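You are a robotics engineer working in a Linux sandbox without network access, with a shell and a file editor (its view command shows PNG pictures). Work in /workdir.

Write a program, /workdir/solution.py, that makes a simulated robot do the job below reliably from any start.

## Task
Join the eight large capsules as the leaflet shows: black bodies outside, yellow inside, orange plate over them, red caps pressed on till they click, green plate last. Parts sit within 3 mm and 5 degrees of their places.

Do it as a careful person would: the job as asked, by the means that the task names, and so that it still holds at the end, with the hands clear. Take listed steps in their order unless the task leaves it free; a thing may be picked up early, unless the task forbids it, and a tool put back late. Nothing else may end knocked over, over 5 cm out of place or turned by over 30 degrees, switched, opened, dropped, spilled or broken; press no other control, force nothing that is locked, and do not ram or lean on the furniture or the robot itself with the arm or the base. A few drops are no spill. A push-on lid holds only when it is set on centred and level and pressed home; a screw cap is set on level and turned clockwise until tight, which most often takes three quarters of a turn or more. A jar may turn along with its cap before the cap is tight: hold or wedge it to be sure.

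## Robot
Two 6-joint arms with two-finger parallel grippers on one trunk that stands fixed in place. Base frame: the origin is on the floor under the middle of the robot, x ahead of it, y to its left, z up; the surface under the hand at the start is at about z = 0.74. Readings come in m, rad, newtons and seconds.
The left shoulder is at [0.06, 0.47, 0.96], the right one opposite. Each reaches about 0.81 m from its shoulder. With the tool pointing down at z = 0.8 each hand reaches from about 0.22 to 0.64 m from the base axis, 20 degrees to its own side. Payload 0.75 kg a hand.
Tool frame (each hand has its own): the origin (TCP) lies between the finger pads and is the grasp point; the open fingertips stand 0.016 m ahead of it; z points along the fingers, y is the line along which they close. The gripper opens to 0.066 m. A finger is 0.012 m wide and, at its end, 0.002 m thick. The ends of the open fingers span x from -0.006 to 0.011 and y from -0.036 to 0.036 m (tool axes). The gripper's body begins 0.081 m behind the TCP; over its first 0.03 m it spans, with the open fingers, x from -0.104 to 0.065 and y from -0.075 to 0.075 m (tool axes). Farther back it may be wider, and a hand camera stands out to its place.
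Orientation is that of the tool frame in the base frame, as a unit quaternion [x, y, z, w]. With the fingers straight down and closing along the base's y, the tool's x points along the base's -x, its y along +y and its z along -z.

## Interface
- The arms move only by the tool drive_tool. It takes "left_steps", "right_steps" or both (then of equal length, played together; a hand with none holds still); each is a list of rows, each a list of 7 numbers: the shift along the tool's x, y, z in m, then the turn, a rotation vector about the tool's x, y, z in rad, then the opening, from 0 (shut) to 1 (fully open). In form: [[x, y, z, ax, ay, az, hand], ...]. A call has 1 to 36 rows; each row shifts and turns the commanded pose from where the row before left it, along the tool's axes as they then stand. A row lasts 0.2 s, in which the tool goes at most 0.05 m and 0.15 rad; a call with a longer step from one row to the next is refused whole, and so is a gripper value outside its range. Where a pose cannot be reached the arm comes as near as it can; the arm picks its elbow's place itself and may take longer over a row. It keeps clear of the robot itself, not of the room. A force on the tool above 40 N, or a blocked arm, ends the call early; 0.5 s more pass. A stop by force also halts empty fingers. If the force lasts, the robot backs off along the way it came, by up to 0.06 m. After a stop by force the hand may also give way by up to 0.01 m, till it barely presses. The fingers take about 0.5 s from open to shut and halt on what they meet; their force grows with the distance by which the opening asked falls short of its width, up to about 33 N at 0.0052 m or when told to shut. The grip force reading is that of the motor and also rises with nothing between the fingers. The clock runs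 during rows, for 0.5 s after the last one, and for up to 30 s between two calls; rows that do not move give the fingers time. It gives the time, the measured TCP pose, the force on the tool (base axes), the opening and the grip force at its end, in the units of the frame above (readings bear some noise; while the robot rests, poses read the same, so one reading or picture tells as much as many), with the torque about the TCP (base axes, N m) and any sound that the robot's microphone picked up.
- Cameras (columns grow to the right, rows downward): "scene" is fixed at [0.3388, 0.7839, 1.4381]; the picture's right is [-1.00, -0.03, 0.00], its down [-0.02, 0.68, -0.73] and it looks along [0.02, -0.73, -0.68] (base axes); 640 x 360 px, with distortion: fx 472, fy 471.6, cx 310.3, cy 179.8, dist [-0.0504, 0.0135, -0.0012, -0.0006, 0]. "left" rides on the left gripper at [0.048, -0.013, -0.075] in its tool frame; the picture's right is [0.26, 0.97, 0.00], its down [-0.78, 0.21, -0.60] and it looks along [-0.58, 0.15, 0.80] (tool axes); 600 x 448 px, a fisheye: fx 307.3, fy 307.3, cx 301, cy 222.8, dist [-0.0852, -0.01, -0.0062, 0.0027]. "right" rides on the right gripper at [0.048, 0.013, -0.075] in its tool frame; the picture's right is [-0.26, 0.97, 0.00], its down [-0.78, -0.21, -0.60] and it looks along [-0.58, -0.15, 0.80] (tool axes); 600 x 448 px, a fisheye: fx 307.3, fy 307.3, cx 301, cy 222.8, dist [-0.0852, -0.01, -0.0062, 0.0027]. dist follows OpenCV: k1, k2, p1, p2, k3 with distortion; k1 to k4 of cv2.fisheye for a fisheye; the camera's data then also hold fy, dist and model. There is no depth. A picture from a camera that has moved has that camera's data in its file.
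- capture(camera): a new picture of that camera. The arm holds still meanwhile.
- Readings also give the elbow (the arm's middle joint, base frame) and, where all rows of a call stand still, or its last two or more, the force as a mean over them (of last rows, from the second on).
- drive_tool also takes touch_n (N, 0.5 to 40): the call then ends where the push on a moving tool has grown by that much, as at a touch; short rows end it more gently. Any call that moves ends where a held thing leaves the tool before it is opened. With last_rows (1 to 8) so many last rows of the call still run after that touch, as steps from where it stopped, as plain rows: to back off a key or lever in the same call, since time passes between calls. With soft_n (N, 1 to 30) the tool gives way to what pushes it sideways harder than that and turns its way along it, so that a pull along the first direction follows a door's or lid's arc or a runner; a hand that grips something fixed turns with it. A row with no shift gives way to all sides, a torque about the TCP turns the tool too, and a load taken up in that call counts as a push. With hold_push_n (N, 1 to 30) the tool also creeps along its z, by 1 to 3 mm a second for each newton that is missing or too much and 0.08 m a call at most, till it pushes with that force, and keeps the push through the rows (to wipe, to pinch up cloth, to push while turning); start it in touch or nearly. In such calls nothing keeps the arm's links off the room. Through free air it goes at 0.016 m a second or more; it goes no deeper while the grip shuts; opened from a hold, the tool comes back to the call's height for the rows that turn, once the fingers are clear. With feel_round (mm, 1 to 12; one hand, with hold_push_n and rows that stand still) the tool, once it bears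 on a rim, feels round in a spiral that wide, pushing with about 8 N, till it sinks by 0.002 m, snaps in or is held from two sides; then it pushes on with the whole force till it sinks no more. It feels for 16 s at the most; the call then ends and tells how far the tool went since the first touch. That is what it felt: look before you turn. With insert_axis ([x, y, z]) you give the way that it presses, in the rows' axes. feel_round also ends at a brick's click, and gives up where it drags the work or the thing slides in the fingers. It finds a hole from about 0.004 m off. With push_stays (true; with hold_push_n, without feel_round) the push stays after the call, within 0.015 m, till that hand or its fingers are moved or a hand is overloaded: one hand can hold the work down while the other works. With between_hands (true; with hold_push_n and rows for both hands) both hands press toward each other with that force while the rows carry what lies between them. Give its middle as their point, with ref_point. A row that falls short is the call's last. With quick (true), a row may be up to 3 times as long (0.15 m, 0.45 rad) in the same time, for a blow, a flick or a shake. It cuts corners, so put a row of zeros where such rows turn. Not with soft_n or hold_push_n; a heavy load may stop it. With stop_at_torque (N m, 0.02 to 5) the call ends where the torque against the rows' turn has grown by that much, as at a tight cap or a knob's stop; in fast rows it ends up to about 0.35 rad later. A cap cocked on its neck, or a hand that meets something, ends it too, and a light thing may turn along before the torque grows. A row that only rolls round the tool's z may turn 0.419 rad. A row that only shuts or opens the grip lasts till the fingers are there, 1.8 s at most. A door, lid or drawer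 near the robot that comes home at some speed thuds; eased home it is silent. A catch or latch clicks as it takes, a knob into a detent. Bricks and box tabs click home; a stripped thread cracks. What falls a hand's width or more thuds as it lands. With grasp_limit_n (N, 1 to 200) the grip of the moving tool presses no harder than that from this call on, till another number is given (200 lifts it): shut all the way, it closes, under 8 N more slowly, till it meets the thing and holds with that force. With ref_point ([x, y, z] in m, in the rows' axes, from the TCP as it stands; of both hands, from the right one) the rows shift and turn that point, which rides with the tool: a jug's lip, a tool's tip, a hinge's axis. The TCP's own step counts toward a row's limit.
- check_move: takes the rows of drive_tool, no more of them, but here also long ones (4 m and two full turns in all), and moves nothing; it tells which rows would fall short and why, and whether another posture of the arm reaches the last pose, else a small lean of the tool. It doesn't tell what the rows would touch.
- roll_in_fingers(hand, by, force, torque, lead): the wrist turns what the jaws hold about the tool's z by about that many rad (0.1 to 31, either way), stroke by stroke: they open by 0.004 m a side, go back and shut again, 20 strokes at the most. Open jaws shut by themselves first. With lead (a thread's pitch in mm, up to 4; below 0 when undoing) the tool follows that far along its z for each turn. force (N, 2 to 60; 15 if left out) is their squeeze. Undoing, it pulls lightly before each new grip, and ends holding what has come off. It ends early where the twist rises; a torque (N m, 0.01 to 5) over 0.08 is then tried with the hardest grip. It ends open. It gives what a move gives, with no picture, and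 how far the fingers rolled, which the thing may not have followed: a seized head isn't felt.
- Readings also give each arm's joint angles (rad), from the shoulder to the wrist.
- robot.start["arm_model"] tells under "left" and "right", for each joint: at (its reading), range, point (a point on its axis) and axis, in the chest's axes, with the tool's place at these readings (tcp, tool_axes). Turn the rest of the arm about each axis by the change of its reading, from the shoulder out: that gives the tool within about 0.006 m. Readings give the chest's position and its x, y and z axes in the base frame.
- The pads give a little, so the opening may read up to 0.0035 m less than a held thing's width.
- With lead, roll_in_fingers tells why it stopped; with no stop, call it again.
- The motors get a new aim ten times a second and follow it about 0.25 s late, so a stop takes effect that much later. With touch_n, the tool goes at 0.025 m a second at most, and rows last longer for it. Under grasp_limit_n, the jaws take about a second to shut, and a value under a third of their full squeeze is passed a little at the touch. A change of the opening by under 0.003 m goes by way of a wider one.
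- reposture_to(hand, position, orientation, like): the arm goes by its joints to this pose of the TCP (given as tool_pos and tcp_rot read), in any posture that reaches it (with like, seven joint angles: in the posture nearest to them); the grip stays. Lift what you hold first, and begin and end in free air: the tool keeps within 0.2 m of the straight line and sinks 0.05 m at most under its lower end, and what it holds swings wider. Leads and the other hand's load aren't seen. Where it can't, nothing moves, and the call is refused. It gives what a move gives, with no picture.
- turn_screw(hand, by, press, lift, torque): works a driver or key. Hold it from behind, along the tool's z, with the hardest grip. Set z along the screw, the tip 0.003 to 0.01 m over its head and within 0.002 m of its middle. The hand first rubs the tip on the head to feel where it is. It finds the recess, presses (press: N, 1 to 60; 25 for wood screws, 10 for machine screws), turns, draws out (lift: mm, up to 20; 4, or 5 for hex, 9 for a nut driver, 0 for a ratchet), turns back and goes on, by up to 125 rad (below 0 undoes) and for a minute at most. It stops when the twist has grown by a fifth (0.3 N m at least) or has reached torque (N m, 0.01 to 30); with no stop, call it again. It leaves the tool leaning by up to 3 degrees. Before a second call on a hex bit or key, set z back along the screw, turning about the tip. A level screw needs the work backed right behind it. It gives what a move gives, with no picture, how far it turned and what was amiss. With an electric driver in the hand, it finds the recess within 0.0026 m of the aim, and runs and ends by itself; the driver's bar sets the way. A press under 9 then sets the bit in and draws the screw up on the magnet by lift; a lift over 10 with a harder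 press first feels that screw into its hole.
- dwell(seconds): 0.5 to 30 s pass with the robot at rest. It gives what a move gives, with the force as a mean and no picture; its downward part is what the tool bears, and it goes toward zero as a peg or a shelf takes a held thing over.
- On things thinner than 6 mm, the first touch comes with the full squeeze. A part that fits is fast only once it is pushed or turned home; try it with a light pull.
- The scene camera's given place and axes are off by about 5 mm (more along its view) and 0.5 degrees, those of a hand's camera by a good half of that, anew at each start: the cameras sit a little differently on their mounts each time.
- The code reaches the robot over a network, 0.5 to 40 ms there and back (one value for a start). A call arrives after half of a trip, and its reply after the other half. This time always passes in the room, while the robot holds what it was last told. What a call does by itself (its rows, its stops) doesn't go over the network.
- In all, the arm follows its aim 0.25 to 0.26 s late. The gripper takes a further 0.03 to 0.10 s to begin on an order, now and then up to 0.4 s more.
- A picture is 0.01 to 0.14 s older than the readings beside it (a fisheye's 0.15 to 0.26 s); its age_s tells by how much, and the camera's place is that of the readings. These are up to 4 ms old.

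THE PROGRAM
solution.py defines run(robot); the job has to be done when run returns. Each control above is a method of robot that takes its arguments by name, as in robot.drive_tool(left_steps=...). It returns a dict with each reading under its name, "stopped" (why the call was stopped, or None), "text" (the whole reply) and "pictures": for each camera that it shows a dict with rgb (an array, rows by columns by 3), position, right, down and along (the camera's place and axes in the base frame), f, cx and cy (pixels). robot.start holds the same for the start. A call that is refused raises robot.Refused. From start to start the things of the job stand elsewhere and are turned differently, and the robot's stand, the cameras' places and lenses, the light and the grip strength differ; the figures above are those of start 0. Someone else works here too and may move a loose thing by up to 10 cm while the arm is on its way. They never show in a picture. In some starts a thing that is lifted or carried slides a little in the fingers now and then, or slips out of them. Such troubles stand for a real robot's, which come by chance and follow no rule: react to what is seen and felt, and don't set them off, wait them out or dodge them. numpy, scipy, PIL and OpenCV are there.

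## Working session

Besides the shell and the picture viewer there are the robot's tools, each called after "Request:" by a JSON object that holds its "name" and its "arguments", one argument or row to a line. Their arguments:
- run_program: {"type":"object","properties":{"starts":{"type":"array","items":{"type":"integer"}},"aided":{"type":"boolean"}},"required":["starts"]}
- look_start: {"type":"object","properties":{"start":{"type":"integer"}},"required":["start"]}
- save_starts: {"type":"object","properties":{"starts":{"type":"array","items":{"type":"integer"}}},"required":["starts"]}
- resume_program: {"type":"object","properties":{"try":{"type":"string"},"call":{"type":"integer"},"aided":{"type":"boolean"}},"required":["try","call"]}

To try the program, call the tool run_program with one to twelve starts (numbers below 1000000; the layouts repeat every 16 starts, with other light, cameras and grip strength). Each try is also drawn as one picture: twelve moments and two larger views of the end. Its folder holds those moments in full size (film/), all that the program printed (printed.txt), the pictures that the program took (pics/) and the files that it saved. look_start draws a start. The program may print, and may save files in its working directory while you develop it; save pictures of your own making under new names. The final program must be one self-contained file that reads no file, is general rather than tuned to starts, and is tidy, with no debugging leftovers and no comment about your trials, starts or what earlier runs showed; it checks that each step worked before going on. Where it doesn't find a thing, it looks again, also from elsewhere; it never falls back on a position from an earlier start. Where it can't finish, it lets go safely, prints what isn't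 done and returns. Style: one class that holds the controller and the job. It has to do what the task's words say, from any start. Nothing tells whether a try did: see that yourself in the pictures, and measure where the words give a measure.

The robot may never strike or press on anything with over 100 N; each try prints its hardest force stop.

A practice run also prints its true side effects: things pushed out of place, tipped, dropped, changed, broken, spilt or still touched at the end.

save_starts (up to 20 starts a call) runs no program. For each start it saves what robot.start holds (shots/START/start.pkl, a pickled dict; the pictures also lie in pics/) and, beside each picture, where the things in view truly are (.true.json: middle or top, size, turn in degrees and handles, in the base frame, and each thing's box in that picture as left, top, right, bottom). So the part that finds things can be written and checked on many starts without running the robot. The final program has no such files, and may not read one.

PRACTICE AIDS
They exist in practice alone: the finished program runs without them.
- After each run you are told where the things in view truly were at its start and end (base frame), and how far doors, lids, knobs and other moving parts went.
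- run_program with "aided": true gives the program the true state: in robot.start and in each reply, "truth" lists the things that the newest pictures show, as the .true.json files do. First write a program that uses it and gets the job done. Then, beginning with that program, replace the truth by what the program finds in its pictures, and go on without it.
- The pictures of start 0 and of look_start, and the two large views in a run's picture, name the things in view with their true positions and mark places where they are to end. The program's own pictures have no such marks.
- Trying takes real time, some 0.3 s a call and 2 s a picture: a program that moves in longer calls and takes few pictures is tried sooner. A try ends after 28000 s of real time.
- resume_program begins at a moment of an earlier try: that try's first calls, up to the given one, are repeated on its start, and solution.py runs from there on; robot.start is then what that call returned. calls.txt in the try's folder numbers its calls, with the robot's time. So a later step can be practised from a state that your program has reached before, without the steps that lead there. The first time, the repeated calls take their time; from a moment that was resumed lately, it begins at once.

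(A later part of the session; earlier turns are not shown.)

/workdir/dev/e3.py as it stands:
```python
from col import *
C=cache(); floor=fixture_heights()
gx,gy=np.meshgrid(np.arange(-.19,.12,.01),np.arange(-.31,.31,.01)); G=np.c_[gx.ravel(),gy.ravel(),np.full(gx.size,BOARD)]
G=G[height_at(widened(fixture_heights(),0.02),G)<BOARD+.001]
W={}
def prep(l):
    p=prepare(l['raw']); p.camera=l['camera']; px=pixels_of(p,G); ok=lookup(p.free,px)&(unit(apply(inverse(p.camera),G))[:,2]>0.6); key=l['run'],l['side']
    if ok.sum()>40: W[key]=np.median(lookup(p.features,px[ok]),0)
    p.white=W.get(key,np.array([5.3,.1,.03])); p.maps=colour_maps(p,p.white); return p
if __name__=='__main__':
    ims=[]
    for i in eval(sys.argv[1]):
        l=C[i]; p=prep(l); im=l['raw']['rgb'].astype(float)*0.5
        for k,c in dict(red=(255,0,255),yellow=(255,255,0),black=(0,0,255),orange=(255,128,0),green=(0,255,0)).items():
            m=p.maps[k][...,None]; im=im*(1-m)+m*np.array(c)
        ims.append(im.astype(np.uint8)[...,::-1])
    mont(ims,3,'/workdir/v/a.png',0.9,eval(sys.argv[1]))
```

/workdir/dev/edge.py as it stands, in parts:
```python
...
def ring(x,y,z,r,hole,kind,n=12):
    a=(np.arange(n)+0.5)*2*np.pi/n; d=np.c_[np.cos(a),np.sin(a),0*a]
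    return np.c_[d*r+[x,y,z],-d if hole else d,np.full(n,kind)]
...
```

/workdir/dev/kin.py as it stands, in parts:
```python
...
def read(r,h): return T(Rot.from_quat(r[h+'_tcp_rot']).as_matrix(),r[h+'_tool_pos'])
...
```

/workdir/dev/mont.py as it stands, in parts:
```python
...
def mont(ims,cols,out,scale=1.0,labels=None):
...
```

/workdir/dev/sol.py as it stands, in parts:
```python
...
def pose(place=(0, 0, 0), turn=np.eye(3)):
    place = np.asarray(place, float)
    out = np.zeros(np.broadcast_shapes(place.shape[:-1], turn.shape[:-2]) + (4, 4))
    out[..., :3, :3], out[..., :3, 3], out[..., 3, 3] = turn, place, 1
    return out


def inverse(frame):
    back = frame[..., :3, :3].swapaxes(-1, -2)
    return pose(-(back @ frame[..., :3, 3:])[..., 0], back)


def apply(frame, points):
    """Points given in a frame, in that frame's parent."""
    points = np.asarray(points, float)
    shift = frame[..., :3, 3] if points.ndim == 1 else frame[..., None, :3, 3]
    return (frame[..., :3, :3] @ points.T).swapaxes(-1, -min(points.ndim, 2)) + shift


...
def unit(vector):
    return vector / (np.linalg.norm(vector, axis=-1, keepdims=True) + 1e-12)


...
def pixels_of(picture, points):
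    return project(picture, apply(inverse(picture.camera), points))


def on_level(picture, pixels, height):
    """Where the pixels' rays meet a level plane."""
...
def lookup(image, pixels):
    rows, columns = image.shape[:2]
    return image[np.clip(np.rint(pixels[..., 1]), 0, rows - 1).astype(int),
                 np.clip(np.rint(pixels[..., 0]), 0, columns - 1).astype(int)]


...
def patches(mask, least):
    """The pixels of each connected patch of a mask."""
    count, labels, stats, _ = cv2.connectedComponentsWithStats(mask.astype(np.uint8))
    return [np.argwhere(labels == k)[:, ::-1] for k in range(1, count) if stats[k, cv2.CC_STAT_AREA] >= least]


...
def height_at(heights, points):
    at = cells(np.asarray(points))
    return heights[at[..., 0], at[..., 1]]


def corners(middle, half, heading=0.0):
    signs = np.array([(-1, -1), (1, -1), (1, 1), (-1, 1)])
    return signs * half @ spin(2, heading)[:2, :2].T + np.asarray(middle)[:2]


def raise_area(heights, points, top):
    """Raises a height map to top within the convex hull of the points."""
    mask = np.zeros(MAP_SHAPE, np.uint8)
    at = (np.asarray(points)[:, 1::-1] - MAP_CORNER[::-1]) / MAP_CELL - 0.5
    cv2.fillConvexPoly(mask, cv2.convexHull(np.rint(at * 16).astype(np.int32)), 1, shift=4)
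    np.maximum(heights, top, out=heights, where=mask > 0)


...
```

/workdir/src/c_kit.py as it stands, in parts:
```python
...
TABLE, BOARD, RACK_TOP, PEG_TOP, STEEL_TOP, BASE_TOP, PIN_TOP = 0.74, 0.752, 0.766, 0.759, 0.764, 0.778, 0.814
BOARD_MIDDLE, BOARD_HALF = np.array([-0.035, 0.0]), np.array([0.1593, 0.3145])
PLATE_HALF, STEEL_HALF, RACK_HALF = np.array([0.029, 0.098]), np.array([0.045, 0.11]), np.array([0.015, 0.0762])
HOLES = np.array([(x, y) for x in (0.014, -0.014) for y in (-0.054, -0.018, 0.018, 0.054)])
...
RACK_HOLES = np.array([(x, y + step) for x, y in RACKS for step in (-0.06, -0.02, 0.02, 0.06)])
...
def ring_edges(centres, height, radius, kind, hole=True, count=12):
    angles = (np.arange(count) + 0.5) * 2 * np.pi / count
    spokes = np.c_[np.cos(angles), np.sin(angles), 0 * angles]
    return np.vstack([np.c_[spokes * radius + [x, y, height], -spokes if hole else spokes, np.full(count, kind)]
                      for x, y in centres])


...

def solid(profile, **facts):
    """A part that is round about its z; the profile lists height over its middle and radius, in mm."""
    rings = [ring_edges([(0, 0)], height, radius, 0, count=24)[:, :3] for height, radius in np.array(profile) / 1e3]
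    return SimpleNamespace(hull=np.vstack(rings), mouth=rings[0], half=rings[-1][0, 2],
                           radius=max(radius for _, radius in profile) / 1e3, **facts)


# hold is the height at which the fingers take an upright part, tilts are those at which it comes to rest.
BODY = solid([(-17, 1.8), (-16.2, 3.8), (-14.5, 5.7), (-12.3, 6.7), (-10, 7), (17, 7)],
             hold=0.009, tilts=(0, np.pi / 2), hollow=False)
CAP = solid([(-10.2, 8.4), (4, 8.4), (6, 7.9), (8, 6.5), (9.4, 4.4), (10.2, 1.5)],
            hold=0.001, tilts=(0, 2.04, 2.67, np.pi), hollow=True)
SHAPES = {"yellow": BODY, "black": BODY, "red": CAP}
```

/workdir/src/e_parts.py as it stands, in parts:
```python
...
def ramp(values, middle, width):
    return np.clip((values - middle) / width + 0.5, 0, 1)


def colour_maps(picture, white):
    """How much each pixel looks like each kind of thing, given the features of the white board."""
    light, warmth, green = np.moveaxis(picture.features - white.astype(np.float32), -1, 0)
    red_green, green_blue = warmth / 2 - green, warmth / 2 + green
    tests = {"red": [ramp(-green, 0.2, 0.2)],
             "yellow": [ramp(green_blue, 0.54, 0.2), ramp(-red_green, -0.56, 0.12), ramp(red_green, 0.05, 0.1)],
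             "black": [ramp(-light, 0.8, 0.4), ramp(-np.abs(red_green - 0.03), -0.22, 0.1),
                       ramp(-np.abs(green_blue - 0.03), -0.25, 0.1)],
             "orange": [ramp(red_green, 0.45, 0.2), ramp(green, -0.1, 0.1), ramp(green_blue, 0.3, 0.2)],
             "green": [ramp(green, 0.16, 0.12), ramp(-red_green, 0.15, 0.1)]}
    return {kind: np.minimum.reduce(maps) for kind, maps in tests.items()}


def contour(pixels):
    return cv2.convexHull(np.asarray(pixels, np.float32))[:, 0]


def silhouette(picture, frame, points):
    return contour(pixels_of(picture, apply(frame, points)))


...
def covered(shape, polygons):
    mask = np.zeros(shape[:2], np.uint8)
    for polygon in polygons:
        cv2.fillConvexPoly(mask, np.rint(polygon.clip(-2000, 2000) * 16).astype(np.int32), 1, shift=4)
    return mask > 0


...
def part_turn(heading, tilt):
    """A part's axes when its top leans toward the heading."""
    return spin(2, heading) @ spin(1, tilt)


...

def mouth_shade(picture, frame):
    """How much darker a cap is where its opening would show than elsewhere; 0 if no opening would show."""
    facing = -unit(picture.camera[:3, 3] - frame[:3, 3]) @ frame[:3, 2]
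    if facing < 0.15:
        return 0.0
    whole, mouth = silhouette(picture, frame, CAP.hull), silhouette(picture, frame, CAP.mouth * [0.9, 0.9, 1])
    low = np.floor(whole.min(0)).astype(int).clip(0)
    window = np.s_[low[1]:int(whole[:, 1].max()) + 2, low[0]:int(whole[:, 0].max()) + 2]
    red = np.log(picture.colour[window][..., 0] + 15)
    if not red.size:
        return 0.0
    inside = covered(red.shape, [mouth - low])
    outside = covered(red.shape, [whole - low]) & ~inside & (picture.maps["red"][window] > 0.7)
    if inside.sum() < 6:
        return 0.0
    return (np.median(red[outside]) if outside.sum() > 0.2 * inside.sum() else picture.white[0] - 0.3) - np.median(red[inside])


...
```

View /workdir/v/a.png

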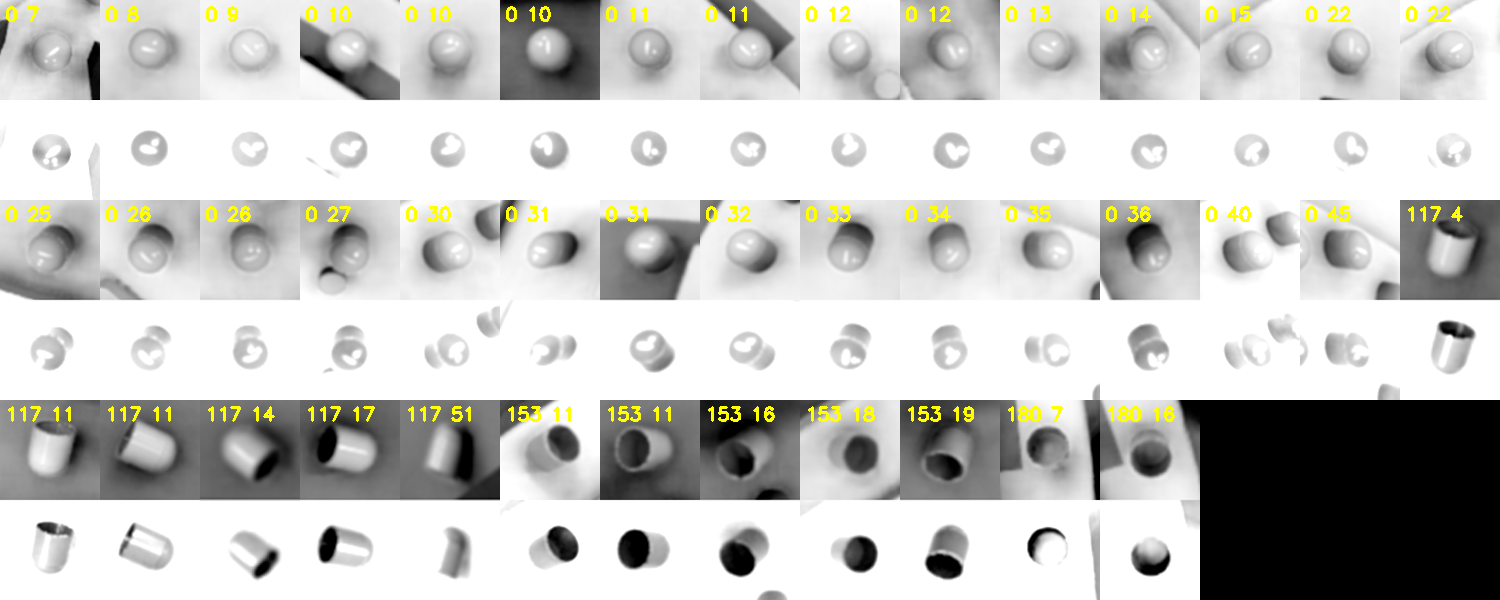

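```bash
cd /workdir; python - <<'EOF'
s=open('src/c_kit.py').read()
i=s.index('def solid(profile')
s=s[:i]+'''def solid(profile, **facts):
    """A part that is round about its z; the profile lists height over its middle and radius, in mm."""
    profile = np.array(profile) / 1e3
    rings = [ring_edges([(0, 0)], height, radius, 0, False, 24) for height, radius in profile]
    slopes = unit(np.gradient(profile, axis=0))
    normals = [ring[:, 3:6] * rise - UP * spread for ring, (rise, spread) in zip(rings, slopes)]
    normals[0], normals[-1] = normals[0] * 0 - UP, normals[-1] * 0 + UP
    return SimpleNamespace(hull=np.vstack(rings)[:, :3], normals=np.vstack(normals), half=profile[-1, 0],
                           radius=profile[:, 1].max(), **facts)


# hold is the height at which the fingers take an upright part, tilts are those at which it comes to rest.
BODY = solid([(-17, 1.8), (-16.2, 3.8), (-14.5, 5.7), (-12.3, 6.7), (-10, 7), (16.9, 7), (16.95, 7), (17, 7)],
             hold=0.009, tilts=(0, np.pi / 2), mouth=None)
CAP = solid([(-10.2, 8.4), (-10.1, 8.4), (2.5, 8.4), (4.5, 8.1), (6.5, 7.2), (8.2, 5.7), (9.5, 3.6), (10.2, 1)],
            hold=0.001, tilts=(0, 2.04, 2.67, np.pi), mouth=ring_edges([(0, 0)], -0.0102, 0.0078, 0)[:, :3])
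SHAPES = {"yellow": BODY, "black": BODY, "red": CAP}


'''
open('src/c_kit.py','w').write(s)
s=open('src/e_parts.py').read()
s=s.replace('''    return {kind: np.minimum''','''    tests["hollow"] = tests["red"] + [ramp(white[0] + white[2] - np.log(picture.colour[..., 1] + 15), 1.8, 0.3)]
    return {kind: np.minimum''')
i=s.index('def mouth_shade')
s=s[:i]+'''def matched(picture, kind, frame, reach):
    """How much of a part's colour lies where it would show, in discs of its width, and where it fits best.

    Its sides count for little where they are seen at a slant, for there they mirror the table.
    """
    shape, eye = SHAPES[kind], apply(inverse(frame), picture.camera[:3, 3])
    pixels = pixels_of(picture, apply(frame, shape.hull))
    facing = (unit(eye - shape.hull) * shape.normals).sum(1)
    low = np.floor(pixels.min(0)) - 1
    size = (np.ceil(pixels.max(0)) - low + 2).astype(int)
    if size.max() > 250 or (facing > 0.4).sum() < 3:
        return -1.0, frame

    def tally(name, polygon, price):
        stencil = cv2.resize(covered(3 * size[::-1], [(polygon - low) * 3 + 1]).astype(np.float32), size, interpolation=cv2.INTER_AREA)
        window = np.dstack(np.meshgrid(*(start + np.arange(-reach, length + reach) for start, length in zip(low, size))))
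        return cv2.matchTemplate((lookup(picture.maps[name], window) - np.float32(price)) * lookup(picture.free, window), stencil, cv2.TM_CCORR)

    scores = 1.2 * tally(kind, contour(pixels), 0.2) + 0.8 * tally(kind, contour(pixels[facing > 0.4]), 0.95)
    if shape.mouth is not None and facing[0] > 0.1:
        scores += 1.5 * tally("hollow", silhouette(picture, frame, shape.mouth), 0.2)
    near = np.maximum(scores - scores.max() + 0.02 * abs(scores.max()) + 1e-3, 0)
    shift = (np.indices(near.shape)[::-1] * near).sum((1, 2)) / near.sum() - reach
    place = on_level(picture, pixels_of(picture, frame[:3, 3]) + shift, frame[2, 3])[0]
    return scores.max() / (np.pi * (picture.focal[0] * shape.radius / np.linalg.norm(eye)) ** 2), pose(place, frame[:3, :3])


def resting(picture, kind, pixel, level, tilt, heading, reach):
    """A part that rests on a level at this tilt and heading, matched near a pixel."""
    turn = part_turn(heading, tilt)
    place = on_level(picture, pixel, level - (SHAPES[kind].hull @ turn[2]).min())[0]
    score, frame = matched(picture, kind, pose(place, turn), reach)
    return SimpleNamespace(kind=kind, pose=frame, tilt=tilt, heading=heading, score=score)


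def best_rest(picture, kind, pixel, level, reach):
    """The likeliest of the ways a part may rest, and its lead over the next."""
    found = []
    for tilt in SHAPES[kind].tilts:
        def rated(heading):
            return resting(picture, kind, pixel, level, tilt, heading, reach)
        options = [rated(heading) for heading in np.arange(12 if 0 < tilt < np.pi else 1) * np.pi / 6]
        first = max(options, key=lambda option: option.score)
        for option in [first] + [other for other in options if np.cos(other.heading - first.heading) < -0.99]:
            for step in (0.26, 0.13, 0.06) if len(options) > 1 else ():
                option = max(option, rated(option.heading - step), rated(option.heading + step), key=lambda one: one.score)
            found.append(option)
    found.sort(key=lambda option: -option.score)
    found[0].lead = found[0].score - found[1].score
    found[0].all = found
    return found[0]


def sightings(picture, floor, holes):
    """The loose bodies and caps in a picture; how they rest is told only for those seen closely from above."""
    found, holes = [], pixels_of(picture, holes)
    for kind, shape in SHAPES.items():
        mask = (picture.maps[kind] > 0.5) & picture.free
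        for pixels in patches(cv2.morphologyEx(mask.astype(np.uint8), cv2.MORPH_OPEN, np.ones((4, 4))), 25):
            middle = pixels.mean(0)
            spot = on_level(picture, middle, BOARD + shape.half)[0]
            sight, level = picture.camera[:3, 3] - spot, float(height_at(floor, spot))
            size = picture.focal[0] * shape.radius / np.linalg.norm(sight)
            if not 1.8 < len(pixels) / size ** 2 < 16 or level < TABLE - 0.001 or unit(sight)[2] < 0.55:
                continue
            if kind == "black" and np.linalg.norm(holes - middle, axis=1).min() < size:
                continue
            close = np.linalg.norm(sight) < 0.2 and unit(sight)[2] > 0.88
            reach = int(size * 1.2) + 1
            seen = best_rest(picture, kind, middle, level, reach) if close else resting(picture, kind, middle, level, 0, 0, reach)
            seen.close, seen.distance = close, np.linalg.norm(sight)
            seen.fill = len(pixels) / cv2.contourArea(silhouette(picture, seen.pose, shape.hull))
            if seen.score > 0.5:
                found.append(seen)
    return found


'''
open('src/e_parts.py','w').write(s)
EOF
cd dev; cat > e4.py <<'EOF'
from e3 import *
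np.set_printoptions(precision=1)
holes=np.vstack([np.c_[RACK_HOLES,np.full(8,RACK_TOP-.003)],np.c_[HOLES,np.full(8,BASE_TOP-.003)]])
x, y = np.indices(MAP_SHAPE) * MAP_CELL + MAP_CORNER[:, None, None]
floor=np.full(MAP_SHAPE,TABLE,np.float32); raise_area(floor,corners(BOARD_MIDDLE,BOARD_HALF+.003),BOARD)
floor=np.where((x<-0.25)|(x>0.3)|(np.abs(y)>0.58)|((x>0.19)&(np.abs(y)<0.27)),0,floor).astype(np.float32)
R=[];FP=[];t0=time.time()
allt={}
for l in C:
    if l['tag']=='005':
        for t in l['truth'] or []: allt.setdefault(l['run'],{})[tuple(t['centre'])]=t
ims=[]
for i,l in enumerate(C):
    if l['tag'] not in ('005','hover','around','survey') or l['run'][:3] in('016','017'): continue
    p=prep(l); T=list(allt[l['run']].values()) if l['tag']=='005' else l['truth']
    fl=floor.copy()
    for t in T:
        if KIND[t['name']] not in SHAPES:
            m=np.zeros(MAP_SHAPE,np.float32); raise_area(m,corners(t['centre']-l['O'],PLATE_HALF+.004,np.radians(t['yaw']+90)),1); fl[m>0]=0
    for f in sightings(p,fl,holes):
        c=[t for t in T if KIND[t['name']]==f.kind]; t=min(c,key=lambda t:np.linalg.norm(t['centre']-l['O']-f.pose[:3,3])) if c else None
        e=(f.pose[:3,3]-(t['centre']-l['O']))*1e3 if t else np.full(3,99.)
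        ob=np.degrees(np.arccos(unit(p.camera[:3,3]-f.pose[:3,3])[2]))
        row=dict(i=i,kind=f.kind,e=e,tilt=np.degrees(f.tilt),tt=t and t['tilt'],d=f.distance,ob=ob,f=f,pos=f.pose[:3,3],px=pixels_of(p,f.pose[:3,3]))
        (R if np.linalg.norm(e)<25 else FP).append(row)
print(len(R),len(FP),time.time()-t0)
pickle.dump((R,FP),open('/workdir/dev/det.pkl','wb'))
for close in (True,False):
  for k in SHAPES:
    r=[r for r in R if r['f'].close==close and r['kind']==k]
    if r:
        E=np.array([np.hypot(*x['e'][:2]) for x in r]); print(close,k,len(r),'err',np.percentile(E,[50,90,100]),'wrong tilt',sum(abs(x['tilt']-x['tt'])>10 for x in r),'score',np.percentile([x['f'].score*100 for x in r],[0,10,50,100]),'fill',np.percentile([x['f'].fill*100 for x in r],[0,10,50,90,100]))
def pr(x): print(x['i'],x['kind'],x['pos']*1e3,'d%.2f ob%d %d/%s'%(x['d'],x['ob'],x['tilt'],x['tt']),' '.join('%d:%.2f'%(np.degrees(o.tilt),o.score) for o in x['f'].all[:3]))
print('wrong or fallen'); [pr(x) for x in R if x['f'].close and (abs(x['tilt']-x['tt'])>10 or x['tt']>10)]
for k,close in ((k,c) for k in SHAPES for c in (True,False)): print('FP',k,close,sum(x['kind']==k and x['f'].close==close for x in FP),end='; ')
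FP=[x for x in FP if x['kind']!='red']; FP=sorted(FP,key=lambda x:(not x['f'].close,x['kind']))[:60]
mont([cv2.resize(cv2.getRectSubPix(C[x['i']]['raw']['rgb'],(60,60),tuple(x['px'].astype(float)))[...,::-1],(120,120)) for x in FP],12,'/workdir/v/a.png',1,['%s%s %.1f %.1f'%(x['kind'][0],'C'*x['f'].close,x['f'].score,x['f'].fill) for x in FP])
EOF
python e4.py
```

```text
626 136 17.006019353866577
True yellow 27 err [0.6 1.4 8.9] wrong tilt 1 score [ 63.9  88.4 107.2 167.9] fill [44.  72.3 80.8 95.7 98.5]
True black 31 err [ 0.8  1.6 15.3] wrong tilt 3 score [ 72.5  90.3 118.5 257.7] fill [ 47.1  70.2  84.3 123.5 158.4]
True red 29 err [0.6 1.  1.6] wrong tilt 1 score [ 57.5  77.6  84.4 215.3] fill [59.7 72.3 79.  95.4 97.2]
False yellow 121 err [ 1.   8.8 21.4] wrong tilt 0 score [ 51.2  58.7  78.1 176.3] fill [ 23.7  49.4  61.   76.8 109.4]
False black 143 err [ 1.3  3.  19.4] wrong tilt 2 score [ 53.   78.  123.9 205.4] fill [ 30.5  61.4  75.4  85.5 163.2]
False red 275 err [1.9 3.9 8.3] wrong tilt 20 score [ 50.4  57.5  74.2 124. ] fill [ 46.6  66.2  73.5  85.4 136.4]
wrong or fallen
32 red [-151.8 -366.   750.1] d0.16 ob19 152/153 152:1.90 180:1.69 152:1.52
38 black [-188.3  335.7  746.9] d0.16 ob23 90/0 90:2.00 90:1.84 0:1.75
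38 black [-179.4  309.3  758.9] d0.15 ob15 90/0 90:1.08 0:1.03 90:1.02
41 red [-223.4  117.   750.1] d0.12 ob11 152/153 152:1.57 180:1.49 152:1.38
42 red [-222.7  117.   750.1] d0.15 ob18 152/153 152:1.61 180:1.53 152:1.24
55 black [-219.9  155.9  746.9] d0.13 ob9 90/89 90:2.58 90:2.49 0:1.18
56 black [-221.5  156.4  746.9] d0.15 ob16 90/89 90:2.14 90:2.07 0:1.26
58 black [ -8.3 379.2 746.9] d0.17 ob25 90/0 90:2.03 90:1.85 0:1.83
64 black [-222.   156.4  746.9] d0.16 ob25 90/89 90:2.26 90:2.17 0:1.13
68 red [-131.4 -379.5  750.1] d0.13 ob11 152/153 152:2.15 180:1.87 152:1.76
69 red [-131.6 -379.1  750.1] d0.16 ob16 152/153 152:2.07 180:1.84 152:1.71
98 red [ 169.1 -117.2  749.3] d0.16 ob21 116/117 116:0.80 0:0.75 116:0.75
101 red [ 168.4 -117.3  749.3] d0.13 ob11 116/117 116:1.52 152:1.26 116:1.20
102 red [ 168.3 -117.1  749.3] d0.16 ob4 116/117 116:1.66 152:1.38 116:1.27
103 red [-222.2  -47.4  750.2] d0.13 ob8 0/180 0:0.58 152:0.51 180:0.50
104 red [-223.   -46.3  750.2] d0.17 ob16 180/180 180:1.07 152:1.07 152:0.89
111 yellow [-162.7  290.7  758.9] d0.14 ob10 90/0 90:0.99 90:0.98 0:0.95
119 red [-131.5 -372.   749.3] d0.13 ob11 116/117 116:1.38 152:1.16 116:1.11
120 red [-131.6 -371.7  749.3] d0.16 ob16 116/117 116:1.73 152:1.43 116:1.25
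FP yellow True 0; FP yellow False 1; FP black True 9; FP black False 26; FP red True 7; FP red False 93; Traceback (most recent call last):
  File "/workdir/dev/e4.py", line 37, in <module>
    mont([cv2.resize(cv2.getRectSubPix(C[x['i']]['raw']['rgb'],(60,60),tuple(x['px'].astype(float)))[...,::-1],(120,120)) for x in FP],12,'/workdir/v/a.png',1,['%s%s %.1f %.1f'%(x['kind'][0],'C'*x['f'].close,x['f'].score,x['f'].fill) for x in FP])
                                                                                                                                                                                               ~~~^~~~~~~~~~~~~
TypeError: can't multiply sequence by non-int of type 'numpy.bool'
```

View /workdir/v/a.png

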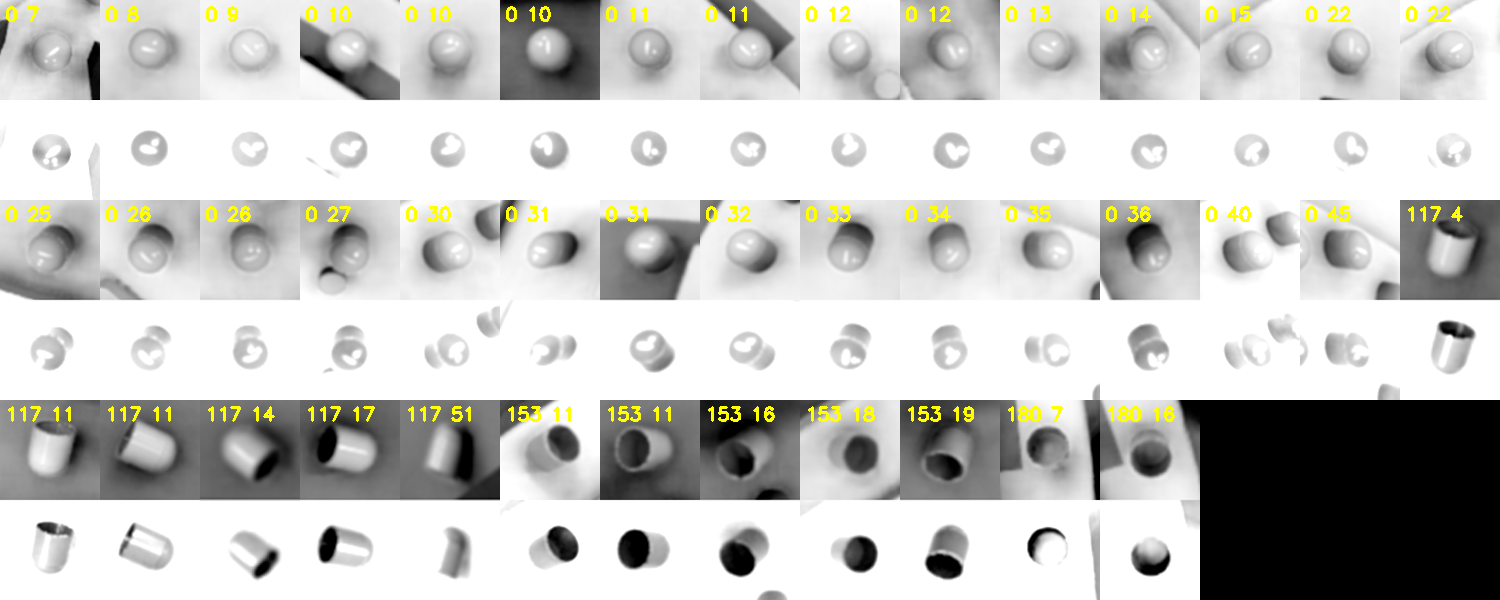

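```bash
cd /workdir; python - <<'EOF'
s=open('src/e_parts.py').read()
s=s.replace('''    if shape.mouth is not None and facing[0] > 0.1:
        scores += 1.5 * tally("hollow", silhouette(picture, frame, shape.mouth), 0.2)
''','''    if shape.mouth is not None:
        scores -= tally("hollow", contour(pixels), 0)
        if facing[0] > 0.1:
            scores += 2.5 * tally("hollow", silhouette(picture, frame, shape.mouth), 0.1)
''')
open('src/e_parts.py','w').write(s)
s=open('dev/e4.py').read()
s=s.replace("FP=[x for x in FP if x['kind']!='red']; FP=sorted(FP,key=lambda x:(not x['f'].close,x['kind']))[:60]","FP=[x for x in R if x['f'].close and abs(x['tilt']-x['tt'])>10]+sorted([x for x in FP if x['kind']!='red' or x['f'].close],key=lambda x:(not x['f'].close,x['kind']))[:43]").replace("'C'*x['f'].close","'C'*int(x['f'].close)").replace("(60,60)","(80,80)").replace("or x['tt']>10)","or x['tt']>100)")
open('dev/e4.py','w').write(s)
EOF
cd dev; python e4.py | tail -n +8
```

```text
wrong or fallen
32 red [-151.8 -366.   750.1] d0.16 ob19 152/153 152:1.86 180:1.67 152:1.52
38 black [-188.3  335.7  746.9] d0.16 ob23 90/0 90:2.00 90:1.84 0:1.75
38 black [-179.4  309.3  758.9] d0.15 ob15 90/0 90:1.08 0:1.03 90:1.02
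41 red [-223.4  117.   750.1] d0.12 ob11 152/153 152:1.60 180:1.53 152:1.41
42 red [-222.6  117.   750.1] d0.15 ob18 152/153 152:1.65 180:1.57 152:1.22
58 black [ -8.3 379.2 746.9] d0.17 ob25 90/0 90:2.03 90:1.85 0:1.83
68 red [-131.4 -379.4  750.1] d0.13 ob11 152/153 152:2.19 180:1.91 152:1.78
69 red [-131.7 -379.1  750.1] d0.16 ob16 152/153 152:2.04 180:1.83 152:1.73
98 red [ 169.1 -117.2  749.3] d0.16 ob21 116/117 116:0.80 116:0.74 0:0.74
101 red [ 168.4 -117.2  749.3] d0.13 ob11 116/117 116:1.53 152:1.29 116:1.09
102 red [ 168.3 -117.1  749.3] d0.16 ob4 116/117 116:1.68 152:1.42 180:1.14
103 red [-221.8  -51.   750.1] d0.13 ob9 152/180 152:0.55 180:0.55 152:0.43
104 red [-223.   -46.3  750.2] d0.17 ob16 180/180 180:1.12 152:1.11 152:0.91
111 yellow [-162.7  290.7  758.9] d0.14 ob10 90/0 90:0.99 90:0.98 0:0.95
119 red [-131.5 -372.   749.3] d0.13 ob11 116/117 116:1.39 152:1.19 116:1.09
120 red [-131.6 -371.7  749.3] d0.16 ob16 116/117 116:1.75 152:1.45 180:1.20
FP yellow True 0; FP yellow False 1; FP black True 9; FP black False 26; FP red True 7; FP red False 93; 
```

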